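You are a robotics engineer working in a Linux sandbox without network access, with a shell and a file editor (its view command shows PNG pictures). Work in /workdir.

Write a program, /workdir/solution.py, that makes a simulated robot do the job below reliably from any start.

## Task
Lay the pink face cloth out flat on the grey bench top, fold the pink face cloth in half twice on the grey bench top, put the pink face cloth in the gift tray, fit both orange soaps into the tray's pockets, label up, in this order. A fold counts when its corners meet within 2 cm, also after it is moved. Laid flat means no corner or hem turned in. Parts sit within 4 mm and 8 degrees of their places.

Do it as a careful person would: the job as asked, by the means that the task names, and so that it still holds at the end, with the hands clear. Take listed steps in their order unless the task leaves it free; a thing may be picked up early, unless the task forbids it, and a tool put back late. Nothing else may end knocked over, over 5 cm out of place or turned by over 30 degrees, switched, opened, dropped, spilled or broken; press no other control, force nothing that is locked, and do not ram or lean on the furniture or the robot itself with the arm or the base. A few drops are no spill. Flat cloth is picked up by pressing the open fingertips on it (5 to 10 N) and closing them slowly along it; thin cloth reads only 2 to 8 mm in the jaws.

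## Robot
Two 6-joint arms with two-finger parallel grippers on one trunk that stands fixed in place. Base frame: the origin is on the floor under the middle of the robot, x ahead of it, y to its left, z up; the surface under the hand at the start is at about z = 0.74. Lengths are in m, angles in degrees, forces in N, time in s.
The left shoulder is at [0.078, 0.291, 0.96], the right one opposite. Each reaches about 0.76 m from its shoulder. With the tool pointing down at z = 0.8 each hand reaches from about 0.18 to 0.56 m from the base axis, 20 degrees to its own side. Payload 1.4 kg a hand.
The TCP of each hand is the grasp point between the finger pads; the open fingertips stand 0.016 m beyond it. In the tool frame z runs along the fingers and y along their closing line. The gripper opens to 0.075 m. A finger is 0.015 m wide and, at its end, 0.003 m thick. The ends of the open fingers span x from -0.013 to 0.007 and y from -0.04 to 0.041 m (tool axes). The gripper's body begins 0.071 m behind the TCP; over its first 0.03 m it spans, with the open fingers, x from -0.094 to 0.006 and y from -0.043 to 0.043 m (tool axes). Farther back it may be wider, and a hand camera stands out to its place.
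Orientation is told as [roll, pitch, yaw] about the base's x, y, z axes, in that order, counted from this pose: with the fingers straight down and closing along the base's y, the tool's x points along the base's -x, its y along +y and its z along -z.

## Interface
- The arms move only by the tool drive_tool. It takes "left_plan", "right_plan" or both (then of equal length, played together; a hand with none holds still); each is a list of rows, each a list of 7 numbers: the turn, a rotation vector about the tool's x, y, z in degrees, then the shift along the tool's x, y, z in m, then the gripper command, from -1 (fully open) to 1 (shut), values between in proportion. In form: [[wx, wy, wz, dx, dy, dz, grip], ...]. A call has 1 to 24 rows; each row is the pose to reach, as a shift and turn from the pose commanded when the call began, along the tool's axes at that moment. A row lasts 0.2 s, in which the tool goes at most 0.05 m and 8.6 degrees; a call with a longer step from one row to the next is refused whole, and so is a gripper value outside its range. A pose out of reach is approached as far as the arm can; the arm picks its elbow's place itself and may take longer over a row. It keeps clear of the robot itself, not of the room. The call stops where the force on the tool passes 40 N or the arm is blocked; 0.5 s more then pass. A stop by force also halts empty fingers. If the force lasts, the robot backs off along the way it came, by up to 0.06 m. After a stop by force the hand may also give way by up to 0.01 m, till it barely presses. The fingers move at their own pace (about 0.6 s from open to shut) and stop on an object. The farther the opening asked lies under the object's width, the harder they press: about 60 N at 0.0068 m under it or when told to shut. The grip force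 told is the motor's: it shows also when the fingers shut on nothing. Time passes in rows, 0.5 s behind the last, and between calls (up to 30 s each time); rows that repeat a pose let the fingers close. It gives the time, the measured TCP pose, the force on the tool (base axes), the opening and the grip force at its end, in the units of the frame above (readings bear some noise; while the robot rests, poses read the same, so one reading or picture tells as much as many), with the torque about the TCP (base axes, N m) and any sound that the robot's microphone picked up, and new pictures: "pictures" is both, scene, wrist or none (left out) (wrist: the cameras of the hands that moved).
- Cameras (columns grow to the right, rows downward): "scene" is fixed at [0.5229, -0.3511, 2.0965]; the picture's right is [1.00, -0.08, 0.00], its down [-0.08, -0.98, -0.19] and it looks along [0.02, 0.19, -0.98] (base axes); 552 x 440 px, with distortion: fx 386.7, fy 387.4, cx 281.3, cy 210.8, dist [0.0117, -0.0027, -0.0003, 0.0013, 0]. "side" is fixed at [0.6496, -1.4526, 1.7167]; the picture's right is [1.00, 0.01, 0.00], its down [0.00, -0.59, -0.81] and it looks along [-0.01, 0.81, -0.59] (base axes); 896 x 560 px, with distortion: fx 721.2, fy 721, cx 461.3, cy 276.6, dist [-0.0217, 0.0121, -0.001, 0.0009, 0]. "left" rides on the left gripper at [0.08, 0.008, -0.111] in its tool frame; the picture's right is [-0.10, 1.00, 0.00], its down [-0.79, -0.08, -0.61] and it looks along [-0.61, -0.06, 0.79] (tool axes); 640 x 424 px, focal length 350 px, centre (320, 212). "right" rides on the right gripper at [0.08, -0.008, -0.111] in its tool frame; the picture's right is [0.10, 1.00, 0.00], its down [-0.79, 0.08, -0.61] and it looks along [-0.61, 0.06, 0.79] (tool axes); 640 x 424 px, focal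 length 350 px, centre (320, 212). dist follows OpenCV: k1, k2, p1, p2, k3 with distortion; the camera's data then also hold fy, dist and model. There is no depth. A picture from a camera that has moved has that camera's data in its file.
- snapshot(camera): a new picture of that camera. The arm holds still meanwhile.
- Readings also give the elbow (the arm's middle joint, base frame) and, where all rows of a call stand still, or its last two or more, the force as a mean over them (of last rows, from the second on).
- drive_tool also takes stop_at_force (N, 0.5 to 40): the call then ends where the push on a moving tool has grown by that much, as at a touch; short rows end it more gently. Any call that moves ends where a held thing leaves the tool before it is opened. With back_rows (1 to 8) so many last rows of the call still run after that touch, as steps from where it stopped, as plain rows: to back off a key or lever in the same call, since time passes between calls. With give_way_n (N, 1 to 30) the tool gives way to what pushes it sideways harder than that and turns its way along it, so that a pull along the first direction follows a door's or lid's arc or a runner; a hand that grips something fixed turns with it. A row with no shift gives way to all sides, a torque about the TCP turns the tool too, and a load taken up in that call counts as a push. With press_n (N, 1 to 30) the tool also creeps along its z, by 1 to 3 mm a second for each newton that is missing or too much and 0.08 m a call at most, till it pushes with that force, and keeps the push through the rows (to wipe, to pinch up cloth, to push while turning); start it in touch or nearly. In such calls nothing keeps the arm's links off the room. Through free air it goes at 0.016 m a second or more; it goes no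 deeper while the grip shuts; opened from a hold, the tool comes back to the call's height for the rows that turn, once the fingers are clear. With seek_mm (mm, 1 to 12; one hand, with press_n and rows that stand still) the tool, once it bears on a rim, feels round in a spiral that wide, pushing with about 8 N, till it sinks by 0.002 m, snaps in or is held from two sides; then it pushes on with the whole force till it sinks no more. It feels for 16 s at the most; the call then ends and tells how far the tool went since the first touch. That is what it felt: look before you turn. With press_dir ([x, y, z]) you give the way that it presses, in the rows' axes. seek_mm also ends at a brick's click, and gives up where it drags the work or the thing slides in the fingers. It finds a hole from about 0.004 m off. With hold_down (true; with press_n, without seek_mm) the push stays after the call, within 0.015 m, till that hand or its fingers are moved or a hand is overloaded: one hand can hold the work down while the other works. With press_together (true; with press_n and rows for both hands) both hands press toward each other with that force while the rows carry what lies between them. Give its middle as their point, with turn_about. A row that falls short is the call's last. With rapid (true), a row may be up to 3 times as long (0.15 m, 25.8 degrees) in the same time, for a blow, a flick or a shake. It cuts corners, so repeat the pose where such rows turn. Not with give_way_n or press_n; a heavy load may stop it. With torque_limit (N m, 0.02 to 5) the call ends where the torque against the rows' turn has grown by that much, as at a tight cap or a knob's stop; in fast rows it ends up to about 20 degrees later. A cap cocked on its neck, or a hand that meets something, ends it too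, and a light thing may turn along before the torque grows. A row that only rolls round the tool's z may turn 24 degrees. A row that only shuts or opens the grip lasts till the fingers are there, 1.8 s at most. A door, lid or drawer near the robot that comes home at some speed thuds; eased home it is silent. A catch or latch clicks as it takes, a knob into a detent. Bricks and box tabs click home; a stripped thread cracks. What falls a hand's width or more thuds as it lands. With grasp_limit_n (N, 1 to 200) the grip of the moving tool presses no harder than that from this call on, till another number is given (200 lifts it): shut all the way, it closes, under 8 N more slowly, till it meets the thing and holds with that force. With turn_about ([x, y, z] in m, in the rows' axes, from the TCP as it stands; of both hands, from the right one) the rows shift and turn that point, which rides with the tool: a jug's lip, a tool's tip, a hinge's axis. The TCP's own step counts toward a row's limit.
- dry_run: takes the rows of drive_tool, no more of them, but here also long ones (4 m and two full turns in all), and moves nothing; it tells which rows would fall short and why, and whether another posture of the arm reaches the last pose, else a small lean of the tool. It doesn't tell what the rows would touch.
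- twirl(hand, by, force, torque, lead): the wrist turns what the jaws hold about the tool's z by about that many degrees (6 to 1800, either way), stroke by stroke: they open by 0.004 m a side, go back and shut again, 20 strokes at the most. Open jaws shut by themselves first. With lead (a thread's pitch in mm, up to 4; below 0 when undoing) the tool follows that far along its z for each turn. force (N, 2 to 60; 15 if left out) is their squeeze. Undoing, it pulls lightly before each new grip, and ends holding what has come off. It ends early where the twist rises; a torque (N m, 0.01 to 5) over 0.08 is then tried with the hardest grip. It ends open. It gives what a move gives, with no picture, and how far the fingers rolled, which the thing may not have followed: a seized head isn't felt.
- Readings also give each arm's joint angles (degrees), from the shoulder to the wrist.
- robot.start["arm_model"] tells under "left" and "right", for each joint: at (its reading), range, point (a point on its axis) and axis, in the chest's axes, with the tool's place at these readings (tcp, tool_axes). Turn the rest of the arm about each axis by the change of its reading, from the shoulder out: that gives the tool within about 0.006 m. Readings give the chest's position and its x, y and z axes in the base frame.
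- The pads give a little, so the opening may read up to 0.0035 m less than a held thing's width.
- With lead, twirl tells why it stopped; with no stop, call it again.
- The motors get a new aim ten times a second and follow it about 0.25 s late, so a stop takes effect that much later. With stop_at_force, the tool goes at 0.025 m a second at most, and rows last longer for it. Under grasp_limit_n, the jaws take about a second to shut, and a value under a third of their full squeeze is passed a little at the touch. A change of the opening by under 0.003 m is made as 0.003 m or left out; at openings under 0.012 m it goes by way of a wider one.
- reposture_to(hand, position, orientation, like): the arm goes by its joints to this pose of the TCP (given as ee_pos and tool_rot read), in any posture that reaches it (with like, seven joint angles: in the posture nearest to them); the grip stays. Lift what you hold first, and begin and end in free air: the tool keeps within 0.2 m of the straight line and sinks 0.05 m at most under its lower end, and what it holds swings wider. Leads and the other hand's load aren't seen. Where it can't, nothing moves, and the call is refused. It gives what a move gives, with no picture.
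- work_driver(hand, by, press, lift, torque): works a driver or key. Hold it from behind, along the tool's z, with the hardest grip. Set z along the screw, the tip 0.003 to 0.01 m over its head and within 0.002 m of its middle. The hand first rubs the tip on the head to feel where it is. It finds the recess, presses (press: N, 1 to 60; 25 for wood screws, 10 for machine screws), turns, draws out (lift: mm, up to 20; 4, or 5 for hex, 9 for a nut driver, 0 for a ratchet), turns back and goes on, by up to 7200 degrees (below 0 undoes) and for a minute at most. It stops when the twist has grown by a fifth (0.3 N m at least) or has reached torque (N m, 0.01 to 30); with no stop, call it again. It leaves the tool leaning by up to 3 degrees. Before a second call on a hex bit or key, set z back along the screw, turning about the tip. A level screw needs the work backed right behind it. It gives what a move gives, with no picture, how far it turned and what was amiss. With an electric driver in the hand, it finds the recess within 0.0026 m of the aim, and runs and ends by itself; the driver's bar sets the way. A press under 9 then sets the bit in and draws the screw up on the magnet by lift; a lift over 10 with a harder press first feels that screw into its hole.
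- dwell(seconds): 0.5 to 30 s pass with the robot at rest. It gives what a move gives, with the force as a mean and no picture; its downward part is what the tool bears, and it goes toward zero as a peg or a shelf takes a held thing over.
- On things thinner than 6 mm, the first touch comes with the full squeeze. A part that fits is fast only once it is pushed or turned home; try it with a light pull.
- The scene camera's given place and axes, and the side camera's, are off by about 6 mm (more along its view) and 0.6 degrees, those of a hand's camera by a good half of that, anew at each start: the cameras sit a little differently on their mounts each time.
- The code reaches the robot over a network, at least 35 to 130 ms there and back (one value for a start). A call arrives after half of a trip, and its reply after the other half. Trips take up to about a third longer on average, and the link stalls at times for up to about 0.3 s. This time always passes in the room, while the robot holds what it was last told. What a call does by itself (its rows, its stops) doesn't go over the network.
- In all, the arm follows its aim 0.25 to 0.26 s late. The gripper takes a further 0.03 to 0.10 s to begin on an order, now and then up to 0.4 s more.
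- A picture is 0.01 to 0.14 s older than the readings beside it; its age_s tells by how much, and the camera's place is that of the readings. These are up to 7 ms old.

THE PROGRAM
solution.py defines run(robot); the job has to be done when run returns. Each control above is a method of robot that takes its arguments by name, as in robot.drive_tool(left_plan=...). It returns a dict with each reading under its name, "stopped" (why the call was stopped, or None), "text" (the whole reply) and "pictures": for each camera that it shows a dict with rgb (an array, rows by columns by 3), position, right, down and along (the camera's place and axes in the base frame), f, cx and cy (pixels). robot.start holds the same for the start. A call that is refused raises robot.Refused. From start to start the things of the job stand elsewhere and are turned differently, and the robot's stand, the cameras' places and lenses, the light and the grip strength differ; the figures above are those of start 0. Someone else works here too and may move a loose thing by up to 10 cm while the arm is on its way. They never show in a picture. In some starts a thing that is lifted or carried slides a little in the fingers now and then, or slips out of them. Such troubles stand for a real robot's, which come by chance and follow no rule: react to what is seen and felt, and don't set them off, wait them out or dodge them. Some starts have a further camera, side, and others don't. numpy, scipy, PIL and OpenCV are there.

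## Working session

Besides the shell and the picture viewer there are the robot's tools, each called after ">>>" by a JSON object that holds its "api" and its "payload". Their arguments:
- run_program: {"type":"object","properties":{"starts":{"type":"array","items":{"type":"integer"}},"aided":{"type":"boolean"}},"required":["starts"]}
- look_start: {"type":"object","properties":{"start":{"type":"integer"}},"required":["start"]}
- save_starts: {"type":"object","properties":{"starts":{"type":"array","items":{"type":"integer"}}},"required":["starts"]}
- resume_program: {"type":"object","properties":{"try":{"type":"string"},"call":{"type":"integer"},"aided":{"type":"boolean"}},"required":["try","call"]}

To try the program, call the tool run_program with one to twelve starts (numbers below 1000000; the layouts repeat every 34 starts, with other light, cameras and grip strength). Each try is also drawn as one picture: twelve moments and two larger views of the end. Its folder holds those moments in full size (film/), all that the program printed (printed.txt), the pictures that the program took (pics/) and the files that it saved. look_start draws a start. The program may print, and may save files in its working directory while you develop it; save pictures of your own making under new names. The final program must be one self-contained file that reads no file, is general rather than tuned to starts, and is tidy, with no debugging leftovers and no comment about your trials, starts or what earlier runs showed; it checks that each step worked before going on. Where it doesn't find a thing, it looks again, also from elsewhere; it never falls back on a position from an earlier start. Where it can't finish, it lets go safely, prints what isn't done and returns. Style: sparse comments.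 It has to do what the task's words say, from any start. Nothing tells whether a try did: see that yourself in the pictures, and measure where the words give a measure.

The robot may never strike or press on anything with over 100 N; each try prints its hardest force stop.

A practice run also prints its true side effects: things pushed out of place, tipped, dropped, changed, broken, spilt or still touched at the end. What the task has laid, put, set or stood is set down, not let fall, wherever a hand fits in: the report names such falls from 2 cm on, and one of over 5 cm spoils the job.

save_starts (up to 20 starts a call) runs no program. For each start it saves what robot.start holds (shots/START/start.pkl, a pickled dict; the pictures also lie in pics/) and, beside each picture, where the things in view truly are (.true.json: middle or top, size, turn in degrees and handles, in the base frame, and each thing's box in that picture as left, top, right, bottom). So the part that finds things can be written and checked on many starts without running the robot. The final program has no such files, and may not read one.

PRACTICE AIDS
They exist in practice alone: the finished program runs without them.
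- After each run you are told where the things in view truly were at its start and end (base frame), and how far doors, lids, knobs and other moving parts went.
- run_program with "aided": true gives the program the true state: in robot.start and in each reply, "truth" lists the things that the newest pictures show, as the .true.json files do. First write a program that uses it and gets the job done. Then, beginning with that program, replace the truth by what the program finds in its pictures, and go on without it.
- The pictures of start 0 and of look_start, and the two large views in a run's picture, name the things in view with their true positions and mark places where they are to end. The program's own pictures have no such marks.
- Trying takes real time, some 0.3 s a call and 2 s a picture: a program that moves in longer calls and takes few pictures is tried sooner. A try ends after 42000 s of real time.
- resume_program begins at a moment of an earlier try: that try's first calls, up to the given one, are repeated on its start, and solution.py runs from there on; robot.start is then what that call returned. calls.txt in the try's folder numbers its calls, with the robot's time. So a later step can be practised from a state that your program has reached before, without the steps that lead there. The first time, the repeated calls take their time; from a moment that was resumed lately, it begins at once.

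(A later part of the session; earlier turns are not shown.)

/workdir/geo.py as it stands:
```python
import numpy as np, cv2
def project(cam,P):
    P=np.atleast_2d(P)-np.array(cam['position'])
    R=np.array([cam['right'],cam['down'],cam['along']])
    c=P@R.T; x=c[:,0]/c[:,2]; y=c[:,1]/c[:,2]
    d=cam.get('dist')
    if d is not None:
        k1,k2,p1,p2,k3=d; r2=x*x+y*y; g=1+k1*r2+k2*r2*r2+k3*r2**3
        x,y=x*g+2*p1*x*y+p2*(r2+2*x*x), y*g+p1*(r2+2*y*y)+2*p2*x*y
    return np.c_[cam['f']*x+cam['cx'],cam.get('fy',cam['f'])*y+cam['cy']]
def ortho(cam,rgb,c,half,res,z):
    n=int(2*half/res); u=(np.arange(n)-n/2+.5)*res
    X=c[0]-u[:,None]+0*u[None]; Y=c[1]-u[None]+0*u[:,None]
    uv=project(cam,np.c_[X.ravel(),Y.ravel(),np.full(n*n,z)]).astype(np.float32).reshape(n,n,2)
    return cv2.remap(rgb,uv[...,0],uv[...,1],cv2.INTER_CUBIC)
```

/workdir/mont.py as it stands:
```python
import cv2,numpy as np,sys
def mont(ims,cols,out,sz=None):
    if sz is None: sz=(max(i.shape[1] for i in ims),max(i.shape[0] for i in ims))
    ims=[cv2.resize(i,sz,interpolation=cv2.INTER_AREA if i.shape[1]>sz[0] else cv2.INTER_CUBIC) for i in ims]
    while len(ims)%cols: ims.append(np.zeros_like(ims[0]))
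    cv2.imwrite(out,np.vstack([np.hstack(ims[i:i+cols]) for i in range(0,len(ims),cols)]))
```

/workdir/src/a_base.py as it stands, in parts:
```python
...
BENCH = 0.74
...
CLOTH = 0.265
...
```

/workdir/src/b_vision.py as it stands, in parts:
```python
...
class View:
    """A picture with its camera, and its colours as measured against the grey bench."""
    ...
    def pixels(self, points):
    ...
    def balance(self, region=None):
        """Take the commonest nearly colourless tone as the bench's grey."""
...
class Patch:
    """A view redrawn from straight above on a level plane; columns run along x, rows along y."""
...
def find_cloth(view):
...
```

View /workdir/runs/085_start1124/film.png

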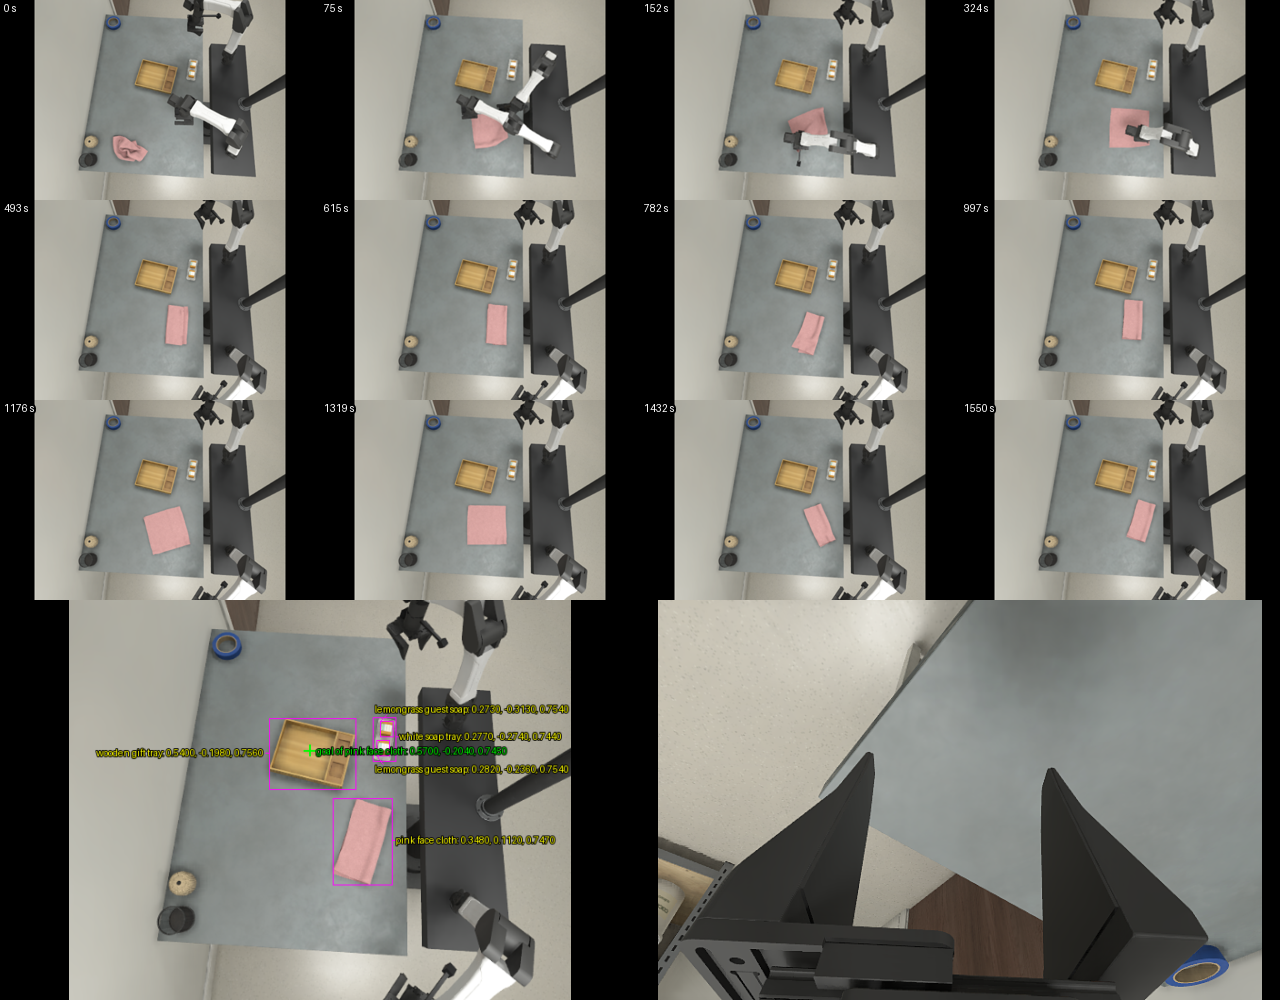

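```bash
cd /workdir; grep -nE "FOLD|NOTE|STOW|SLIDE|fold1|fold2|cut short|LAY|SHAKE|PULL" runs/085_start1124/log.txt | cut -c1-200 | head -70; sed -n 1,198p src/d_things.py
```

```text
3:PULL left [0.565 0.35 ] [0.28 0.27]
11:PULL left [0.285 0.251] [0.31 0.03]
19:LAY edge [0.57 0.09] [0.31 0.05]
41:LAY edge [0.58 0.09] [0.31 0.04]
54:NOTE doubled
57:PULL left [0.532 0.31 ] [0.49 0.35]
65:PULL left [0.3   0.158] [0.28 0.27]
73:PULL left [0.531 0.106] [0.49 0.02]
81:LAY edge [0.57 0.24] [0.5  0.01]
88:NOTE level left -7.2 -4.7
102:NOTE doubled
105:LAY edge [0.59 0.25] [0.52 0.  ]
124:PULL left [0.283 0.249] [0.31 0.03]
133:LAY edge [0.57 0.04] [ 0.31 -0.02]
151:FOLD1
221:ST fold1 B-A[5, -11] C-D[6, -9] z [3, 8, 14, 3] A [459, -36] D [481, 221] top 23 t=449
223:LAY edge [0.5  0.24] [ 0.48 -0.03]
242:LAY edge [0.47 0.29] [0.46 0.01]
261:LAY edge [0.31 0.29] [0.32 0.01]
266:LAY corner [0.47 0.29] [0.45 0.01]
279:NOTE doubled
282:LAY edge [0.3  0.28] [0.32 0.01]
300:LAY edge [0.46 0.28] [0.46 0.  ]
319:LAY edge [0.52 0.32] [0.55 0.04]
332:NOTE doubled
334:FOLD1
404:ST fold1 B-A[2, -10] C-D[8, -11] z [3, 15, 14, 3] A [415, -7] D [426, 260] top 27 t=753
406:PULL left [0.429 0.291] [0.55 0.32]
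414:LAY edge [0.39 0.36] [0.32 0.1 ]
433:LAY edge [0.49 0.28] [0.48 0.01]
452:LAY edge [0.3  0.29] [0.3  0.02]
473:LAY edge [0.32 0.28] [0.3  0.02]
491:FOLD1
561:ST fold1 B-A[2, -8] C-D[-2, -12] z [3, 18, 15, 3] A [467, -17] D [475, 246] top 25 t=997
563:LAY edge [0.49 0.26] [0.5 0. ]
576:NOTE doubled
579:LAY edge [0.52 0.23] [ 0.5  -0.02]
598:LAY edge [0.34 0.3 ] [0.26 0.04]
617:LAY edge [0.32 0.3 ] [0.31 0.02]
638:PULL left [0.584 0.306] [0.55 0.35]
646:LAY edge [0.27 0.26] [0.37 0.02]
665:LAY edge [0.32 0.28] [0.33 0.01]
684:LAY edge [0.32 0.3 ] [0.31 0.03]
703:LAY edge [0.32 0.27] [0.32 0.01]
721:FOLD1
791:ST fold1 B-A[6, -9] C-D[9, -11] z [3, 9, 12, 3] A [455, -25] D [471, 236] top 22 t=1383
793:LAY edge [0.48 0.26] [ 0.48 -0.  ]
806:NOTE doubled
809:PULL left [0.384 0.294] [0.28 0.27]
817:LAY corner [0.36 0.3 ] [0.5  0.07]
835:FOLD1
905:ST fold1 B-A[0, -6] C-D[0, -14] z [3, 16, 15, 3] A [376, 37] D [415, 302] top 23 t=1550

# ---------------------------------------------------------------- the tray and the soaps

# The tray's frame lies at the middle of its rim, x toward the pockets; a soap's at its centre, x lengthwise.
TRAY = np.array([0.134, 0.103, 0.032])
WALL, DIVIDER = 0.006, 0.069
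BED, HALF_BED = np.array([-0.031, 0, -0.027]), 0.097
POCKETS = np.array([[0.1, 0.0462, -0.003], [0.1, -0.0462, -0.003]])
LIP, POCKET_DEPTH = np.array([0.022, 0.0277, 0]), 0.008
SOAP, ROUND, BAND = np.array([0.026, 0.02, 0.01]), 0.0018, 0.0143
CUBE = np.array([[x, y, z] for x in (1, -1) for y in (1, -1) for z in (1, -1)])
BRIGHT, WARM, WOODEN = np.array([[0.4, 0.4, 0.4], [1, 0, -1], [1, 1, -1]])


def level_pose(xy, z, yaw):
    return np.array([xy[0], xy[1], z]), rz(math.radians(yaw))


def points_of(pose, points):
    return pose[0] + np.asarray(points, float) @ pose[1].T


def within(frame, pose):
    """A pose as told in another's frame."""
    return frame[1].T @ (pose[0] - frame[0]), frame[1].T @ pose[1]


def carried(frame, pose):
    return frame[0] + frame[1] @ pose[0], frame[1] @ pose[1]


def tray_edges():
    """Edges as (start, end, the way across them, the colour that is lost on crossing)."""
    x, y = TRAY[:2] - WALL / 2
    bars = [((-x, y, 0), (x, y, 0)), ((x, y, 0), (x, -y, 0)), ((x, -y, 0), (-x, -y, 0)),
            ((-x, -y, 0), (-x, y, 0)), ((DIVIDER, y, 0), (DIVIDER, -y, 0))]
    edges = []
    for a, b in np.array(bars):
        run = unit(b - a) * WALL
        for out in (np.cross(run, UP), np.cross(UP, run)):
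            edges.append((a + run + out / 2, b - run + out / 2, out, WOODEN))
    for pocket, side in itertools.product(POCKETS, ((1, 0, 0), (-1, 0, 0), (0, 1, 0), (0, -1, 0))):
        middle, run = pocket + side * LIP, 0.9 * np.cross(side, UP) * LIP
        edges.append((middle - run, middle + run, -np.array(side), BRIGHT))
    return edges


def soap_edges(eye, sunk):
    """The edges of a soap that are seen from `eye`, a point in its frame; a pocket hides the foot of a `sunk` one."""
    x, y, z = np.eye(3)
    core, edges = SOAP - ROUND, []
    faces = [s * axis for axis in (z, y, x) for s in (1, -1)]
    shown = [face @ eye > abs(face) @ SOAP + 0.05 * norm(eye) for face in faces]
    for i, face in enumerate(faces):
        for j, other in enumerate(faces):
            if not shown[i] or face @ other or shown[j] and i > 0:
                continue
            run, axis = np.cross(face, other), (face + other) * core
            out = unit(face + other) if shown[j] else unit(np.cross(run, eye - axis))
            middle, end = axis + ROUND * out * np.sign(out @ (face + other)), abs(run) @ core
            spans = [(-end, -BAND - 0.001), (BAND + 0.001, end)] if run @ x else [(-end, end)]
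            if shown[j]:
                spans = [(0.002 - BAND, BAND - 0.002)] if run @ x else spans
            edges += [(middle + a * run, middle + b * run, other, BRIGHT if shown[j] else WARM) for a, b in spans]
        if shown[i] and not face @ x:
            run = np.cross(face, x) * core
            edges += [(face * SOAP + s * BAND * x - run, face * SOAP + s * BAND * x + run, -s * x, WARM)
                      for s in (1, -1)]
    floor = np.array([-1, -1, -0.002 if sunk else -1])
    return [(np.maximum(a, floor), np.maximum(b, floor), *rest) for a, b, *rest in edges if max(a[2], b[2]) > floor[2]]


def fit_edges(view, edges, pose, doubt, step, blurs):
    """Pull a pose, known to `doubt` (shifts, turns), onto the picture's edges: (share of them found, pose)."""
    rows = [(a + f * (b - a), unit(b - a), unit(out), colour) for a, b, out, colour in edges
            for f in np.linspace(0, 1, int(norm(b - a) / step) + 2)]
    points, tangents, outs, colours = map(np.array, zip(*rows))
    image = cv2.GaussianBlur(view.rgb / view.grey.astype(np.float32), (0, 0), 0.7)
    prior = np.diag(1 / np.r_[doubt[:3], np.radians(doubt[3:])] ** 2)
    x = np.zeros(6)

    def moved(x):
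        return pose[0] + x[:3], turn_of(x[3:]) @ pose[1]

    def project(x, offset=0):
        return view.pixels(points_of(moved(x), points + offset))

    def drops(at, normal, offsets):
        uv = (at[:, None] + offsets[:, None] * normal[:, None]).astype(np.float32)
        gap = (1.2 * normal[:, None]).astype(np.float32)
        before, after = (cv2.remap(image, uv + s * gap, None, cv2.INTER_LINEAR) for s in (-1, 1))
        seen = np.minimum(*(cv2.remap(view.seen, uv + 2 * s * gap, None, cv2.INTER_NEAREST) for s in (-1, 1)))
        return np.maximum(((before - after) * colours[:, None]).sum(-1), 0) * seen, seen

    for blur in blurs:
        at = project(x)
        normal = (project(x, 1e-3 * tangents) - at)[:, ::-1] * [1, -1]
        normal *= np.sign((normal * (project(x, 1e-3 * outs) - at)).sum(1, keepdims=True))
        normal /= np.linalg.norm(normal, axis=1, keepdims=True) + 1e-9
        offsets = np.arange(-2 * blur - 1, 2 * blur + 1.1, 0.5)
        pull = drops(at, normal, offsets)[0] ** 3 * np.exp(-0.5 * (offsets / blur) ** 2)
        shift = pull @ offsets / (pull.sum(1) + 1e-9)
        weight = np.minimum(np.cbrt(pull.max(1)) / 0.15, 1) ** 2 / (blur ** 2 + 2 * shift ** 2) / 4
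        J = np.stack([((project(x + d) - at) * normal).sum(1) / 1e-4 for d in 1e-4 * np.eye(6)], 1)
        x += np.linalg.solve(J.T * weight @ J + prior, J.T @ (weight * shift) * 1.3 - prior @ x)
    drop, seen = drops(project(x), normal, np.zeros(1))
    return float(np.minimum(drop / 0.12, 1).sum() / max(seen.sum(), 0.25 * len(seen))), moved(x)


def fit_tray(view, pose, doubt, blurs=(8, 6, 5, 4, 3, 3, 2, 2, 1.5, 1.5, 1.5)):
    return fit_edges(view, tray_edges(), pose, doubt, 0.003, blurs)


def fit_soap(view, pose, doubt, sunk):
    for stage in ((8, 6, 5, 4, 3, 3, 2, 2), (2, 1.5, 1.5, 1.5)):
        edges = soap_edges(pose[1].T @ (view.at - pose[0]), sunk)
        if not edges:
            return 0.0, pose
        score, pose = fit_edges(view, edges, pose, doubt, 0.0012, stage)
    return score, pose


def best_of(fits):
    return max(fits, key=lambda fit: fit[0])


def rough_tray(view, low, high, yaws):
    """The place and yaw, but for a half turn, at which the tray's outline best fits the wood in view."""
    patch = Patch(view, low, high, 0.004, BENCH + 0.02)
    wood, (a, b) = (2 * patch.wood() - 1) * patch.seen * (1 - patch.pink()), TRAY[:2]
    margin = [(s * (a + 0.02), 0, 0.015, b) for s in (1, -1)] + [(0, s * (b + 0.02), a, 0.015) for s in (1, -1)]
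    scores = np.array([patch.mean_over(wood, yaw, (0, 0, a, b)) - 0.5 * patch.mean_over(wood, yaw, *margin)
                       for yaw in yaws])
    k, row, column = np.unravel_index(scores.argmax(), scores.shape)
    DBG['rough'] = round(float(scores.max()), 2)  #DEV
    return (patch.xy[row, column], yaws[k]) if scores.max() > 0.2 else None


def find_tray(view, least=0.35):
    """The tray's pose in a fixed camera's picture, or None."""
    rough = rough_tray(view, (0.05, -0.85), (1.0, 0.75), np.arange(0, 180, 5))
    if rough is None:
        return None
    score, pose = best_of(fit_tray(view, level_pose(rough[0], BENCH + TRAY[2], rough[1] + flip),
                                   (0.02, 0.02, 0.005, 0.3, 0.3, 5), (4, 3, 3, 2, 2, 1.5, 1.5))
                          for flip in (0, 180))
    DBG['tray'] = DBG['rough'], score  #DEV
    return pose if score > least else None


def sight_tray(view, guess, least=0.62):
    """The tray's full pose in a hand camera's picture, or None."""
    doubt = (0.02, 0.02, 0.012, 4, 4, 5)
    fits = [fit_tray(view, guess, doubt)]
    if fits[0][0] < 0.85:
        rough = rough_tray(view, guess[0][:2] - 0.3, guess[0][:2] + 0.3,
                           bearing(guess[1][:, 0]) + np.arange(-30, 31, 5))
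        for dx, dy in [(0, 0), (1, 0), (-1, 0), (0, 1), (0, -1), (1, 1), (1, -1), (-1, 1), (-1, -1)] if rough else []:
            start = level_pose(rough[0] + 0.011 * np.array([dx, dy]), BENCH + TRAY[2], rough[1])
            fits.append(fit_tray(view, start, doubt, (14, 12, 10, 8, 8, 6, 6, 5, 4, 3, 3, 2, 2, 1.5, 1.5)))
    score, pose = best_of(fits)
    DBG['tray'] = [round(f[0], 2) for f in fits]  #DEV
    return pose if score > least else None


def sight_soap(view, guess, spread=0.008, sunk=False):
    """The full pose of a soap that lies about at `guess`, or None."""
    doubt = (0.01, 0.01, 0.008, 4, 4, 10)
    offsets = [(0, 0, 0), (1, 0, 0), (-1, 0, 0), (0, 1, 0), (0, -1, 0), (0, 0, 1), (0, 0, -1)]
    fits = [fit_soap(view, (guess[0] + spread * np.array(offset), guess[1]), doubt, sunk) for offset in offsets]
    score, pose = best_of(fits)
    DBG['soap'] = [round(f[0], 2) for f in fits]  #DEV
    return pose if score > 0.6 else None


def find_soaps(view, low=(0.1, -0.7), high=(0.78, 0.6), z=BENCH + 0.014):
    """Rough poses of the soaps that lie label up, the clearest first."""
    patch = Patch(view, low, high, 0.002, z + SOAP[2])
    orange = ramp(patch.red + patch.yellow, 0, 0.9) * patch.seen
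    green = ramp(patch.red, 0, -0.4) * (patch.yellow > -0.02) * patch.seen
    middle, half, yaws, scores = (SOAP[0] + BAND) / 2, (SOAP[0] - BAND) / 2, np.arange(0, 180, 10), []
    for yaw in yaws:
        ends = np.minimum(*(patch.mean_over(orange, yaw, (s * middle, 0, half, SOAP[1])) for s in (1, -1)))
        band = patch.mean_over(orange, yaw, (0, 0, BAND - 0.003, SOAP[1]))
        stripe = np.maximum(*(patch.mean_over(green, yaw, (0, s * 0.015, 0.012, 0.005)) for s in (1, -1)))
        scores.append(np.maximum(ends - band, 0) * (0.25 + ramp(stripe, 0.02, 0.3)))
    scores = np.array(scores)
    best, found = scores.max(0), []
    while best.max() > max(0.08, 0.25 * scores.max()) and len(found) < 2:
        spot = np.unravel_index(best.argmax(), best.shape)
        DBG.setdefault('soaps', []).append(round(float(best.max()), 2))  #DEV
        found.append(level_pose(patch.xy[spot], z, yaws[scores[:, spot[0], spot[1]].argmax()]))
        best[np.linalg.norm(patch.xy - patch.xy[spot], axis=2) < 0.055] = 0
    DBG.setdefault('soaps', []).append(round(float(best.max()), 2))  #DEV
    return found


DBG = {}  #DEV
```

```bash
cd /workdir; grep -nE -B2 -A1 "ST fold1" runs/085_start1124/log.txt | cut -c1-260; grep -n "class Outline" -A95 src/b_vision.py; grep -n "def dev_outline" -A14 src/z_dev.py
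```

```text
219-ST patted1 B-A[5, -11] C-D[6, -9] z [3, 8, 14, 3] A [459, -36] D [481, 221] top 23 t=442
220-LOOK t=449/947 area=0.60 angles=[101, 92, 98, 36, 87] open=0.5 top=0.763 oc=[[0.476, 0.236, 0.743], [0.482, 0.227, 0.754], [0.465, -0.033, 0.748], [0.46, -0.022, 0.743]]
221:ST fold1 B-A[5, -11] C-D[6, -9] z [3, 8, 14, 3] A [459, -36] D [481, 221] top 23 t=449
222-  holds [17, 53, 40, 51] [15, 36]
--
402-ST patted1 B-A[2, -10] C-D[8, -11] z [3, 15, 14, 3] A [415, -7] D [426, 260] top 27 t=747
403-LOOK t=753/1539 area=0.61 angles=[78, 112, 115, 134, 124, 103, 19] open=0.51 top=0.767 oc=[[0.407, 0.286, 0.743], [0.416, 0.276, 0.754], [0.418, 0.009, 0.755], [0.415, 0.019, 0.743]]
404:ST fold1 B-A[2, -10] C-D[8, -11] z [3, 15, 14, 3] A [415, -7] D [426, 260] top 27 t=753
405-  holds [] []
--
559-ST patted1 B-A[2, -8] C-D[-2, -12] z [3, 18, 15, 3] A [467, -17] D [475, 246] top 25 t=991
560-LOOK t=997/2059 area=0.60 angles=[18, 117, 102, 108, 116, 89] open=0.51 top=0.765 oc=[[0.475, 0.244, 0.743], [0.473, 0.232, 0.755], [0.469, -0.027, 0.758], [0.467, -0.019, 0.743]]
561:ST fold1 B-A[2, -8] C-D[-2, -12] z [3, 18, 15, 3] A [467, -17] D [475, 246] top 25 t=997
562-  holds [71, 108] [67]
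--
789-ST patted1 B-A[6, -9] C-D[9, -11] z [3, 9, 12, 3] A [455, -25] D [471, 236] top 22 t=1376
790-LOOK t=1383/2794 area=0.60 angles=[133, 103, 63, 103, 71, 92, 115] open=0.5 top=0.762 oc=[[0.455, 0.265, 0.743], [0.465, 0.255, 0.752], [0.463, -0.005, 0.749], [0.456, 0.004, 0.743]]
791:ST fold1 B-A[6, -9] C-D[9, -11] z [3, 9, 12, 3] A [455, -25] D [471, 236] top 22 t=1383
792-  holds [35, 69] [32]
--
903-ST patted1 B-A[0, -6] C-D[0, -14] z [3, 16, 15, 3] A [376, 37] D [415, 302] top 23 t=1543
904-LOOK t=1550/3116 area=0.60 angles=[105, 96, 86, 99] open=0.51 top=0.763 oc=[[0.446, 0.228, 0.743], [0.444, 0.214, 0.755], [0.374, -0.034, 0.756], [0.375, -0.028, 0.743]]
905:ST fold1 B-A[0, -6] C-D[0, -14] z [3, 16, 15, 3] A [376, 37] D [415, 302] top 23 t=1550
906-  holds [29, 41, 36, 73] [24, 34]
140:class Outline:
141-    """The cloth's silhouette: points 2 mm apart, anticlockwise, and its corners."""
142-
143-    STEP = 0.002
144-
145-    def __init__(self, points):
146-        if cv2.contourArea(points.astype(np.float32), True) < 0:
147-            points = points[::-1]
148-        points = sum(np.roll(points, k, 0) for k in range(-2, 3)) / 5
149-        ring = np.vstack([points, points[:1]])
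150-        run = np.r_[0, np.cumsum(np.linalg.norm(np.diff(ring, axis=0), axis=1))]
151-        at = np.arange(0, run[-1], self.STEP)
152-        self.points = np.c_[np.interp(at, run, ring[:, 0]), np.interp(at, run, ring[:, 1])]
153-        m = cv2.moments((self.points * 1000).astype(np.float32))
154-        self.area = m['m00'] / 1e6
155-        self.centre = np.array([m['m10'], m['m01']]) / m['m00'] / 1000
156-        self.corners = self.find_corners()
157-
158-    def stretch(self, a, b):
159-        return self.points[np.arange(a, b + 1) % len(self.points)]
160-
161-    def find_corners(self):
162-        pts = self.points
163-        ahead = np.roll(pts, -14, 0) - np.roll(pts, -3, 0)
164-        behind = np.roll(pts, 3, 0) - np.roll(pts, 14, 0)
165-        bend = wrap(np.degrees(np.arctan2(ahead[:, 1], ahead[:, 0]) - np.arctan2(behind[:, 1], behind[:, 0])))
166-        bend = sum(np.roll(bend, k) for k in range(-3, 4)) / 7
167-        peak = np.max([np.roll(bend, k) for k in range(-12, 13)], 0)
168-        corners = []
169-        for i in np.flatnonzero((bend >= peak) & (bend > 38)):
170-            inward = unit(unit(ahead[i]) - unit(behind[i]))
171-            near = self.stretch(i - 6, i + 6)
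172-            k = int(np.argmin(near @ inward))
173-            corners.append(Corner(i + k - 6, near[k], inward, 180 - bend[i]))
174-        return corners
175-
176-    def between(self, a, b):
177-        return self.stretch(a.index, a.index + (b.index - a.index) % len(self.points))
178-
179-    def bulge(self, a, b):
180-        """How far the outline strays from the straight line from corner a on to corner b."""
181-        return float(abs((self.between(a, b) - a.xy) @ left_of(unit(b.xy - a.xy))).max())
182-
183-    def quad(self):
184-        """The four crossings of the sides of the enclosing rectangle, each side fitted by itself."""
185-        box = cv2.boxPoints(cv2.minAreaRect((self.points * 1000).astype(np.float32))) / 1000
186-        if cv2.contourArea(box.astype(np.float32), True) < 0:
187-            box = box[::-1]
188-        ends = [int(np.argmin(np.linalg.norm(self.points - c, axis=1))) for c in box]
189-        lines = []
190-        for a, b in zip(ends, ends[1:] + ends[:1]):
191-            side = self.stretch(a, a + (b - a) % len(self.points))
192-            lines.append(fit_line(side[len(side) // 10:len(side) - len(side) // 10]))
193-        return np.array([crossing(lines[i - 1], lines[i]) for i in range(4)])
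194-
195-    def is_like(self, other):
196-        return np.linalg.norm(self.points[::5, None] - other.points, axis=2).min(1).mean() < 0.005
197-
198-    def is_flat(self):
199-        if self.area < 0.955 * CLOTH ** 2:
200-            return False
201-        quad = self.quad()
202-        sides = np.linalg.norm(quad - np.roll(quad, 1, 0), axis=1)
203-        cut = max(np.linalg.norm(self.points - c, axis=1).min() for c in quad)
204-        return sides.min() > 0.955 * CLOTH and cut < 0.011
205-
206-    def is_folded(self, length, width):
207-        """Whether it is about a rectangle of these shares of the cloth's side."""
208-        if not -0.04 < self.area / CLOTH ** 2 - length * width < 0.075:
209-            return False
210-        quad = self.quad()
211-        sides = np.sort(np.linalg.norm(quad - np.roll(quad, 1, 0), axis=1))
212-        return abs(sides - 0.01 - CLOTH * np.repeat([width, length], 2)).max() < 0.035
213-
214-
215-def find_cloth(view):
216-    patch = Patch(view, (0.05, -0.85), (1.0, 0.95), 0.0015)
217-    mask = cv2.morphologyEx(patch.pink(), cv2.MORPH_CLOSE, np.ones((3, 3), np.uint8))
218-    contours = cv2.findContours(mask, cv2.RETR_EXTERNAL, cv2.CHAIN_APPROX_NONE)[0]
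219-    best, most = None, 0.03
220-    for contour in contours:
221-        if 0.006 < cv2.contourArea(contour) * patch.res ** 2 < 1.4 * CLOTH ** 2:
222-            inside = cv2.drawContours(np.zeros_like(mask), [contour], 0, 1, -1) > 0
223-            pinkness = np.percentile(patch.red[inside] - patch.yellow[inside], 80)
224-            if pinkness > most:
225-                best, most = contour, pinkness
226-    return None if best is None else Outline(patch.place(best[:, 0]))
227-
228-
229-def match_outline(view, points, xy, radius, search, z):
230-    """Where a hand camera sees the stretch of the outline round xy: the shift, or None."""
231-    res, half = 0.001, 1.5 * radius + search
232-    patch = Patch(view, xy - half, xy + half, res, BENCH + z)
233-    sample = np.where(patch.seen, 2.0 * patch.pink() - 1, 0)
234-    pad = int(search / res)
235-    drawn = np.zeros(np.add(sample.shape, 2 * pad), np.uint8)
21:def dev_outline(o):
22-    c = TRUTH.get('pink face cloth'); s = ''
23-    if c:
24-        oc = np.array(c['own_corners']); s = f"open={c['lies_open']} top={c['top_z']} oc={oc.round(3).tolist()}"
25-    log(f"LOOK t={NOW[0]:.0f}/{time.time() - T0:.0f} area={o.area / CLOTH ** 2:.2f} angles={[round(k.angle) for k in o.corners]} {s}")
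26-def dev_gaps(tag, u, v):
27-    c = TRUTH.get('pink face cloth')
28-    if not c: return
29-    oc = np.array(c['own_corners']); B = np.array([u, v])
30-    log('GAPS', tag, ' '.join(f"{i}-{j}:{((B @ (oc[i, :2] - oc[j, :2])) * 1000).round().astype(int).tolist()}" for i, j in ((1, 0), (2, 3), (0, 3), (1, 2))), 'z', ((oc[:, 2] - BENCH) * 1000).round().astype(int).tolist(), 'max', round(1000 * max(norm(a[:2] - b[:2]) for a in oc for b in oc)))
31-def which(robot):
32-    k = np.array(robot.start['pictures']['scene']['position'])
33-    return min(KEYS, key=lambda i: np.linalg.norm(KEYS[i] - k))
34-
35-def dev_pose(pose): return f"{(pose[0] * 1000).round(1)} {Rot.from_matrix(pose[1]).as_euler('xyz', degrees=True).round(1)}".replace('  ', ' ')
```

```bash
cd /workdir; sed -n 1,139p src/b_vision.py; ls runs/085_start1124/pics | wc -l; ls runs/085_start1124/pics | grep scene | grep png | tr '\n' ' '; cat ov.py | head -40
```

```text
# ---------------------------------------------------------------- pictures

# Corners of a finger in the tool frame, y counted outward from its pad.
FINGER = np.array([[0.008, 0, 0.016], [0.008, 0.003, 0.016], [-0.013, 0, 0.016], [-0.013, 0.003, 0.016],
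                   [0.007, 0.025, -0.05], [0.007, -0.001, -0.05], [-0.05, -0.001, -0.05],
                   [-0.04, 0.028, -0.05], [0.007, 0.025, -0.075]])
HOUSING = np.array([[x, y, z] for x in (0.006, -0.09) for y in (-0.046, 0.046) for z in (-0.056, -0.1)])


class View:
    """A picture with its camera, and its colours as measured against the grey bench."""

    def __init__(self, picture):
        self.rgb = np.asarray(picture['rgb'], np.float32)
        self.at = np.array(picture['position'], float)
        u, _, vt = np.linalg.svd([picture['right'], picture['down'], picture['along']])
        self.axes = u @ vt
        self.K = np.array([[picture['f'], 0, picture['cx']],
                           [0, picture.get('fy') or picture['f'], picture['cy']], [0, 0, 1.0]])
        self.dist = np.array(np.zeros(5) if picture.get('dist') is None else picture['dist'], float)
        self.seen = np.ones(self.rgb.shape[:2], np.uint8)
        self.grey = None

    def pixels(self, points):
        c = (np.asarray(points, float) - self.at) @ self.axes.T
        depth = np.maximum(c[..., 2], 1e-3)
        x, y = c[..., 0] / depth, c[..., 1] / depth
        k1, k2, p1, p2, k3 = self.dist
        r2 = np.minimum(x * x + y * y, 2.0)
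        g = 1 + r2 * (k1 + r2 * (k2 + r2 * k3))
        x, y = x * g + 2 * p1 * x * y + p2 * (r2 + 2 * x * x), y * g + p1 * (r2 + 2 * y * y) + 2 * p2 * x * y
        return np.stack([self.K[0, 0] * x + self.K[0, 2], self.K[1, 1] * y + self.K[1, 2]], -1)

    def hide(self, points):
        hull = cv2.convexHull(self.pixels(points).astype(np.int32))
        cv2.fillConvexPoly(self.seen, hull, 0)
        cv2.polylines(self.seen, [hull], True, 0, 4)

    def hide_gripper(self, p, R, width):
        for part in [HOUSING] + [(FINGER + [0, width / 2, 0]) * [1, s, 1] for s in (1, -1)]:
            self.hide(p + part @ R.T)

    def hide_pink(self):
        r, g, b = cv2.split(cv2.blur(self.rgb, (5, 5)) / self.grey)
        pink = (r > 1.1 * g) & (g - b < 0.03 * g + 0.4 * (r - g))
        pink = cv2.morphologyEx(pink.astype(np.uint8), cv2.MORPH_OPEN, np.ones((7, 7), np.uint8))
        self.seen[cv2.dilate(pink, np.ones((9, 9), np.uint8)) > 0] = 0

    def mount_error(self, p, R, width):
        """How far the camera sits from its given place, in tool axes, going by the fingertips."""
        ends = p + np.array([[0.007, s * (width / 2 + 0.0016), TIP] for s in (1, -1)]) @ R.T
        grey = cv2.GaussianBlur(self.rgb.mean(2), (0, 0), 0.8)
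        found = []
        for u, v in self.pixels(ends).astype(int):
            window = grey[v - 30:v + 40, u - 32:u + 33]
            dark, bright = np.percentile(window, (4, 60))
            labels = cv2.connectedComponents((window < (dark + bright) / 2).astype(np.uint8))[1]
            rows, columns = np.nonzero(labels == np.bincount(labels[-1], minlength=2)[1:].argmax() + 1)
            if bright < 1.6 * dark or not len(rows) or rows.min() < 3:
                return None
            end = columns[rows < rows.min() + 3]
            if np.ptp(end) > 14:
                return None
            found.append([u - 32 + end.mean(), v - 30 + rows.min() - 0.5])
        fit = least_squares(lambda d: (self.pixels(ends - R @ d) - found).ravel(), np.zeros(3), x_scale=0.001)
        return fit.x if abs(fit.fun).max() < 4 and norm(fit.x) < 0.015 else None

    def balance(self, region=None):
        """Take the commonest nearly colourless tone as the bench's grey."""
        rgb = cv2.blur(self.rgb, (5, 5))
        use = (self.seen > 0) if region is None else region
        px = rgb[use & (rgb.max(2) < 250) & (rgb.min(2) > 45)][::3]
        ab = np.log(px[:, [0, 2]] / px[:, 1:2])
        plain = (ab[:, 0] < 0.12) & (abs(ab[:, 1] + 0.03) < 0.18) & (ab[:, 0] > -0.22)
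        self.grey = np.median(px[plain], 0) if plain.sum() > 200 else np.full(3, 160.0)


class Patch:
    """A view redrawn from straight above on a level plane; columns run along x, rows along y."""

    def __init__(self, view, low, high, res, z=BENCH + 0.003):
        self.low, self.res = np.array(low, float), res
        xs, ys = np.meshgrid(np.arange(low[0], high[0], res), np.arange(low[1], high[1], res))
        uv = view.pixels(np.stack([xs, ys, np.full_like(xs, z)], -1)).astype(np.float32)
        rgb = cv2.remap(view.rgb, uv, None, cv2.INTER_LINEAR, borderMode=cv2.BORDER_REPLICATE)
        self.seen = cv2.remap(view.seen, uv, None, cv2.INTER_NEAREST) > 0
        self.xy = np.stack([xs, ys], -1)
        rgb = cv2.GaussianBlur(rgb, (0, 0), 0.8)
        self.glare = rgb[..., 0] > 249
        rgb = rgb * (view.grey[1] / view.grey)
        self.light = rgb[..., 1] / view.grey[1]
        self.red = (rgb[..., 0] - rgb[..., 1]) / (rgb[..., 1] + 12)
        self.yellow = (rgb[..., 1] - rgb[..., 2]) / (rgb[..., 1] + 12)
        self.rgb = rgb  #DEV

    def place(self, px):
        return self.low + np.asarray(px, float) * self.res

    def pink(self):
        level = np.where(self.yellow < 0.03 + 0.4 * self.red, self.red, 0).astype(np.float32)
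        size = int(0.03 / self.res) | 1
        smooth = cv2.blur(level, (size // 5 | 1, size // 5 | 1))
        peak = cv2.dilate(smooth, np.ones((size, size), np.uint8))
        # The cloth is the first thing to be overexposed, and then loses its colour.
        mask = (level > np.clip(0.5 * peak, 0.06, 0.17)) | (self.glare & (self.yellow < 0.09))
        mask &= self.seen & (self.light > 0.2)
        return cv2.morphologyEx(mask.astype(np.uint8), cv2.MORPH_OPEN, np.ones((3, 3), np.uint8))

    def wood(self):
        return ramp(self.yellow, 0.08, 0.18) * ramp(self.red, -0.08, -0.02) * self.seen

    def mean_over(self, level, yaw, *boxes):
        """At each place, the mean level in boxes (x, y, half length, half width) turned by yaw."""
        half = int(max(math.hypot(abs(x) + a, abs(y) + b) for x, y, a, b in boxes) / self.res) + 2
        xy = np.stack(np.meshgrid(*[np.arange(-half, half + 1) * self.res] * 2), -1)
        u, v = xy @ heading(yaw), xy @ heading(yaw + 90)
        kernel = sum(np.clip(0.5 + np.minimum(a - abs(u - x), b - abs(v - y)) / self.res, 0, 1)
                     for x, y, a, b in boxes)
        return cv2.filter2D(level.astype(np.float32), -1, kernel / kernel.sum(), borderType=cv2.BORDER_CONSTANT)


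def ramp(level, start, end):
    return np.clip((level - start) / (end - start), 0, 1)


def fit_line(points):
    middle = points.mean(0)
    return middle, np.linalg.svd(points - middle, full_matrices=False)[2][0]


def crossing(a, b):
    return a[0] + a[1] * np.linalg.solve(np.c_[a[1], -b[1]], b[0] - a[0])[0]


class Corner:
    def __init__(self, index, xy, inward, angle):
        self.index, self.xy, self.inward, self.angle = index, xy, inward, angle


548
000_scene.png 003_scene.png 024_scene.png 044_scene.png 070_scene.png 093_scene.png 113_scene.png 134_scene.png 153_scene.png 185_scene.png 209_scene.png 230_scene.png 254_scene.png 309_scene.png 331_scene.png 351_scene.png 357_scene.png 376_scene.png 396_scene.png 418_scene.png 437_scene.png 488_scene.png 505_scene.png 527_scene.png 548_scene.png 572_scene.png 594_scene.png 644_scene.png 661_scene.png 681_scene.png 703_scene.png 727_scene.png 745_scene.png 766_scene.png 787_scene.png 806_scene.png 827_scene.png 877_scene.png 894_scene.png 910_scene.png 933_scene.png 984_scene.png import sys,glob,cv2,json,re
from mont import mont
from geo import *
run=sys.argv[1]; cols=int(sys.argv[2]); c=eval(sys.argv[3]) if len(sys.argv)>3 else (0.42,0.17); px=int(sys.argv[4]) if len(sys.argv)>4 else 300
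ims=[]
for d in sorted(glob.glob('runs/'+run+'*/'),key=lambda s:int(re.findall(r'start(\d+)',s)[0])):
    for f in sorted(glob.glob(d+'pics/*_scene.png'))[1:]:
        cam=json.load(open(f[:-3]+'json')) if glob.glob(f[:-3]+'json') else json.load(open(d+'pics/000_scene.json'))
        im=ortho(cam,cv2.imread(f),c,0.27,0.54/px,0.743)
        cv2.putText(im,re.findall(r'start(\d+)',d)[0]+':'+f.split('/')[-1][:3],(5,20),0,0.6,(0,0,255),2); ims.append(im)
mont(ims,cols,'v/m0.png'); print(len(ims))
```

```bash
cd /workdir; cat t_scene.py | head -40; cat src/c_rig.py | sed -n 1,256p
```

```text
import sys,glob,json,re,pickle
exec(open('src/a_base.py').read()); exec(open('src/b_vision.py').read())
from mont import mont
np.set_printoptions(precision=3,suppress=True,linewidth=200)
def load(f):
    import os
    j=f[:-3]+'json'
    cam=json.load(open(j if os.path.exists(j) else os.path.dirname(f)+'/000_'+f.split('_')[-1][:-3]+'json')); cam['rgb']=cv2.imread(f)[...,::-1]; return cam
def scene(cam):
    v=View(cam); reg=np.zeros(v.seen.shape,np.uint8)
    cv2.fillConvexPoly(reg,v.pixels([[0.3,-0.3,BENCH],[0.8,-0.3,BENCH],[0.8,0.35,BENCH],[0.3,0.35,BENCH]]).astype(np.int32),1); v.balance(reg>0)
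    return v,Patch(v,(0.05,-0.7),(1.0,0.95),0.0015)
def draw(p,o,c,half=0.2,truth=None):
    im=np.clip(p.rgb[...,::-1],0,255).astype(np.uint8).copy()
    px=lambda q:tuple(np.round((q-p.low)/p.res).astype(int).tolist())
    if o:
        for q in o.points[::2]: im[px(q)[::-1]]=(255,0,0)
        for k in o.corners: cv2.circle(im,px(k.xy),3,(0,0,255),1)
    if truth is not None:
        for i,q in enumerate(truth): cv2.circle(im,px(np.array(q[:2])),2,(0,200,0),-1)
    n=int(half/p.res); im=cv2.getRectSubPix(im,(2*n,2*n),tuple(map(float,px(np.array(c)))))
    im=im.transpose(1,0,2)[::-1,::-1].copy()
    if o:
        for k in o.corners:
            d=(k.xy-c)/p.res; cv2.putText(im,str(int(k.angle)),(int(n-d[1])-12,int(n-d[0])-6),0,0.4,(0,0,0),1)
    return im
if __name__=='__main__':
  ims=[]
  if sys.argv[1]=='shots':
    for n in range(34):
        cam=pickle.load(open(f'shots/{n}/start.pkl','rb'))['pictures']['scene']; T=[t for t in json.load(open(f'shots/{n}/pics/000_scene.true.json'))['things'] if 'cloth' in t['name']][0]
        v,p=scene(cam); o=cloth_outline(p); im=draw(p,o,np.array(T['centre'][:2]),0.16,T['own_corners']); cv2.putText(im,str(n),(3,15),0,0.5,(0,0,255),1); ims.append(im)
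    mont(ims,9,'v/m0.png')
  else:
    for d in sorted(glob.glob('runs/'+sys.argv[1]+'*/'),key=lambda s:int(re.findall(r'start(\d+)',s)[0])):
        for f in sorted(glob.glob(d+'pics/*_scene.png'))[2:]:
            v,p=scene(load(f)); o=cloth_outline(p); im=draw(p,o,o.centre if o else (0.4,0.15),0.19)
            cv2.putText(im,re.findall(r'start(\d+)',d)[0]+':'+f.split('/')[-1][:3]+(f' {o.area/CLOTH**2:.2f} {"F" if o.is_flat() else ""}' if o else ''),(3,15),0,0.5,(0,0,255),1); ims.append(im)
    mont(ims,8,'v/m0.png',(240,240))
# ---------------------------------------------------------------- motion

class Arm:
    """What one arm was told, what it is meant to do, and how it lags."""

    def __init__(self, pose, width):
        self.sent = self.goal = pose
        self.width = width
        self.adrift = False
        self.side = np.zeros(6)
        self.lead = np.array([-FRICTION, FRICTION])
        self.mounts = []
        self.grey = None


class Rig:
    """Moves the hands through absolute poses, leading each joint by its friction."""

    def __init__(self, robot):
        self.robot = robot
        self.reply = robot.start
        self.scene = None, None
        self.has_side = 'side' in self.reply.get('pictures', {})
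        self.arms = {h: Arm(self.pose(h), 0.0 if self.squeeze(h) > 3 else self.width(h)) for h in HANDS}
        for hand in HANDS:
            if hand in self.reply.get('pictures', {}):
                self.hand_view(hand)

    def pose(self, hand):
        R = Rot.from_euler('xyz', self.reply[hand + '_tool_rot'], degrees=True).as_matrix() @ DOWN
        return np.array(self.reply[hand + '_ee_pos'], float), R

    def width(self, hand):
        return self.reply[hand + '_width']

    def squeeze(self, hand):
        return self.reply[hand + '_finger_force']

    def aims(self, hand, poses, push):
        arm = self.arms[hand]
        before, aims = inverse(hand, *arm.goal), []
        for p, R, width in poses:
            q = inverse(hand, p, R)
            if q is not None and before is not None:
                arm.side = np.clip(arm.side + (q - before) / math.radians(0.25), -1, 1)
                lead = arm.lead.mean(0) + arm.side * (arm.lead[1] - arm.lead[0]) / 2
                if push:
                    lead = lead - push * forward(hand, q)[2][2] / STIFFNESS
                p, R, _ = forward(hand, q + lead)
            aims.append((p, R, width))
            before = q
        return aims

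    @staticmethod
    def subdivide(starts, paths, step, degrees):
        rows, now = {h: [] for h in paths}, dict(starts)
        for stops in zip(*paths.values()):
            legs, count = {}, 1
            for hand, stop in zip(paths, stops):
                p0, R0, w0 = now[hand]
                now[hand] = p, R, w = [old if new is None else new for old, new in zip(now[hand], stop)]
                legs[hand] = p0, R0, w0, p - p0, turn_between(R0, R), w - w0
                count = max(count, math.ceil(norm(p - p0) / step - 1e-6),
                            math.ceil(math.degrees(norm(legs[hand][4])) / degrees - 1e-6))
            for hand, (p0, R0, w0, dp, dr, dw) in legs.items():
                rows[hand] += [(p0 + f * dp, R0 @ turn_of(f * dr), w0 + f * dw)
                               for f in np.arange(1, count + 1) / count]
        return rows

    def plans(self, rows):
        plans = {}
        for hand, poses in rows.items():
            (p0, R0), before = self.arms[hand].sent, np.zeros(3)
            plan = plans[hand + '_plan'] = []
            for p, R, width in poses:
                turn = np.degrees(turn_between(R0, R))
                before = min((turn, turn - 360 * unit(turn)), key=lambda t: norm(t - before))
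                plan.append(np.r_[before, R0.T @ (p - p0), np.clip(round(1 - 2 * width / SPAN, 4), -1, 1)].tolist())
        return plans

    def feasible(self, rows):
        sparse = {h: r[::-math.ceil(len(r) / 24)][::-1] for h, r in rows.items()}
        text = self.robot.dry_run(**self.plans(sparse))['text']
        if 'fall short' in text: log('  | DRY', text[:200])  #DEV
        return 'fall short' not in text

    def move(self, paths, step=0.03, push=0.0, hold=0, check=False, pictures=None, **options):
        """Play paths of (position, orientation, opening), None keeping a value; True if not cut short."""
        arms = {h: self.arms[h] for h in paths}
        sides = {h: a.side for h, a in arms.items()}
        pace = 3 if options.get('rapid') else 1
        poses = self.subdivide({h: (*a.goal, a.width) for h, a in arms.items()}, paths, step, 7.5 * pace)
        aims = {h: self.aims(h, poses[h], push) for h in arms}
        rows = self.subdivide({h: (*a.sent, a.width) for h, a in arms.items()}, aims, 0.049 * pace, 8.4 * pace)
        if check and not self.feasible(rows):
            for hand, arm in arms.items():
                arm.side = sides[hand]
            return False
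        rows = {h: r + r[-1:] * hold for h, r in rows.items()}
        left = len(next(iter(rows.values())))
        while left:
            done = min(left, 24)
            extra = {'pictures': pictures} if pictures and done == left else {}
            self.reply = self.robot.drive_tool(**self.plans({h: r[:done] for h, r in rows.items()}),
                                               **options, **extra)
            dev_reply(self.reply)  #DEV
            short = re.findall(r'out of reach.*?row (\d+).*?short by ([\d.]+) m', self.reply['text'])
            if short:
                done = min(int(row) for row, _ in short)
            for hand, arm in arms.items():
                *arm.sent, arm.width = rows[hand][done - 1]
                arm.adrift |= bool(short)
            if self.reply['stopped'] or any(float(by) > 0.003 for _, by in short):
                for hand, arm in arms.items():
                    arm.goal, arm.side = self.pose(hand), np.zeros(6)
                    if self.reply['stopped']:
                        arm.sent, arm.adrift = arm.goal, True
                return False
            rows, left = {h: r[done:] for h, r in rows.items()}, left - done
        for hand, arm in arms.items():
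            arm.goal = poses[hand][-1][:2]
        return True

    def stay(self, hands, rows=1, **options):
        return self.move({h: [(None, None, None)] * rows for h in hands}, **options)

    def grip(self, hands, width, **options):
        return self.move({h: [(None, None, width)] for h in hands}, **options)

    def travel(self, goals, width=None, then=None, **options):
        """Go to poses through free air along the joints' own arcs, and on through `then`."""
        paths = {}
        for hand, goal in goals.items():
            q0, q1 = inverse(hand, *self.arms[hand].goal), inverse(hand, *goal)
            paths[hand] = [(*goal, width)] if q0 is None else (q0, q1)
        count = 1
        for hand, ends in paths.items():
            if len(ends) == 2:
                (p0, R0), (p1, R1) = self.arms[hand].goal, goals[hand]
                count = max(count, math.ceil(norm(p1 - p0) / 0.037),
                            math.ceil(math.degrees(norm(turn_between(R0, R1))) / 7))
        for hand, ends in paths.items():
            if len(ends) == 2:
                floor = min(self.arms[hand].goal[0][2], goals[hand][0][2])
                steps = [forward(hand, ends[0] + (ends[1] - ends[0]) * k / count)[:2] for k in range(1, count + 1)]
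                paths[hand] = [(np.r_[p[:2], max(p[2], floor)], R, width) for p, R in steps]
            else:
                paths[hand] = ends * count
            paths[hand] += then[hand] if then else []
        return self.move(paths, step=0.044, check=True, **options)

    def settle(self, hands, within=0.002, tries=3, **options):
        """Work off what the joints' friction has left of the error."""
        for _ in range(tries):
            astray = []
            for hand in hands:
                arm, now = self.arms[hand], self.pose(hand)
                if norm(now[0] - arm.goal[0]) < within and norm(turn_between(now[1], arm.goal[1])) < 0.02:
                    continue
                wanted, reached = inverse(hand, *arm.goal), inverse(hand, *now)
                if wanted is None or reached is None:
                    continue
                astray.append(hand)
                for j, error in enumerate(wanted - reached):
                    if abs(error) > math.radians(0.07):
                        if abs(arm.side[j]) > 0.9:
                            arm.lead[int(arm.side[j] > 0), j] += 0.9 * error
                        arm.side[j] = math.copysign(1, error)
                arm.lead = np.clip(arm.lead, np.array([-FRICTION, FRICTION]) - 0.025,
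                                   np.array([-FRICTION, FRICTION]) + 0.025)
            if not astray:
                break
            self.stay(hands, 2, **options)

    def rise(self, hands, height, width=None):
        """Straight up until the fingertips are that high."""
        paths = {}
        for hand in hands:
            p, R = self.arms[hand].goal
            end = tips(p, R)
            if end[2] < BENCH + height - 0.002:
                paths[hand] = [(*leaning(hand, end[:2], height, R), width)]
        return self.move(paths) if paths else True

    def park(self, hands=HANDS):
        """Out of the way at the sides, with open fingers."""
        goals = {}
        for hand in hands:
            R = tool(55 * SIGN[hand])
            goal = over((0.21, 0.53 * SIGN[hand]), 0.17, R), R
            if norm(self.arms[hand].goal[0] - goal[0]) > 0.01:
                goals[hand] = goal
        self.rise(goals, 0.1)
        if goals and not self.travel(goals, SPAN):
            for hand in goals:
                self.arms[hand].adrift = True
        for hand, (p, R) in goals.items():
            arm = self.arms[hand]
            if arm.adrift:
                rpy = Rot.from_matrix(R @ DOWN).as_euler('xyz', degrees=True)
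                try:
                    self.reply = self.robot.reposture_to(hand=hand, position=p.tolist(), orientation=rpy.tolist())
                except self.robot.Refused:
                    continue
                dev_show(self, hand, 'reposture')  #DEV
                arm.sent = arm.goal = self.pose(hand) if self.reply['stopped'] else (p, R)
                arm.side, arm.adrift = np.zeros(6), False

    def hand_view(self, hand):
        """The hand camera's picture in the last reply, placed by the fingertips that it shows."""
        if hand not in self.reply.get('pictures', {}):
            self.stay([hand], pictures='wrist')
        arm, view = self.arms[hand], View(self.reply['pictures'][hand])
        p, R = self.pose(hand)
        if self.width(hand) > 0.035 and self.squeeze(hand) < 2:
            error = view.mount_error(p, R, self.width(hand))
            if error is not None:
                arm.mounts.append(error)
        if arm.mounts:
            view.at = view.at + R @ np.median(arm.mounts, 0)
        view.hide_gripper(p, R, self.width(hand))
        view.balance()
        return view

    def fixed_view(self, camera='scene'):
        reply = self.robot.snapshot(camera=camera)
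        dev_reply(reply)  #DEV
        view = View(reply['pictures'][camera])
        ahead = [[0.3, -0.3, BENCH], [0.75, -0.3, BENCH], [0.75, 0.35, BENCH], [0.3, 0.35, BENCH]]
        region = cv2.fillConvexPoly(np.zeros_like(view.seen), view.pixels(ahead).astype(np.int32), 1)
        view.balance(region > 0)
        return view

    def outlooks(self):
        """Views of the bench: the scene camera's first, then those from elsewhere."""
        self.park()
        if self.scene[0] is not self.reply:
            self.scene = self.reply, self.fixed_view()
        yield self.scene[1]
        yield self.fixed_view()
        if self.has_side:
            yield self.fixed_view('side')
        for y in (0.25, 0.0):
            for hand in HANDS:
                R = tool(0, 55)
                if self.travel({hand: leaning(hand, (0.4, y * SIGN[hand]), 0.4, R)}, hold=1, pictures='wrist'):
                    view = self.hand_view(hand)
                    self.park()
                    yield view

    def search(self, finder, what):
        for view in self.outlooks():
            found = finder(view)
            if found:
                return found
        raise Failed(f'{what} is not to be seen')
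```

```bash
cd /workdir; cat > u1.py <<'E'
import sys,glob,json,re,pickle,os
src=open('src/a_base.py').read()+open('src/b_vision.py').read()
exec(src)
DBG={}
from mont import mont
def load(f):
    j=f[:-3]+'json'
    cam=json.load(open(j if os.path.exists(j) else os.path.dirname(f)+'/000_'+f.split('_')[-1][:-3]+'json')); cam['rgb']=cv2.imread(f)[...,::-1]; return cam
def scene(f):
    v=View(load(f)); ahead = [[0.3, -0.3, BENCH], [0.75, -0.3, BENCH], [0.75, 0.35, BENCH], [0.3, 0.35, BENCH]]
    reg=cv2.fillConvexPoly(np.zeros_like(v.seen), v.pixels(ahead).astype(np.int32), 1); v.balance(reg>0); return v
def draw(v,o,c,half=0.22):
    p=Patch(v,np.array(c)-half,np.array(c)+half,0.001)
    im=np.clip(p.rgb[...,::-1],0,255).astype(np.uint8).copy()
    if o:
        for q in o.points: cv2.circle(im,tuple(np.round((q-p.low)/p.res).astype(int).tolist()),0,(255,0,0),-1)
    return im.transpose(1,0,2)[::-1,::-1].copy(),p
if __name__=='__main__':
    ims=[]
    for a in sys.argv[2:]:
        v=scene(f'runs/{sys.argv[1]}/pics/{a}_scene.png'); o=find_cloth(v); im,p=draw(v,o,o.centre); ims.append(im)
        for ch in (p.red,p.yellow):
            g=np.clip(128+ch*600,0,255).astype(np.uint8).T[::-1,::-1]; ims.append(cv2.cvtColor(g.copy(),cv2.COLOR_GRAY2BGR))
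        print(a,v.grey,o.area/CLOTH**2)
    mont(ims,3,'v/m0.png')
E
python3 u1.py 085_start1124 309 984
```

```text
309 [160. 160. 160.] 0.6024375341767931
984 [160. 160. 160.] 0.5978653078156697
```

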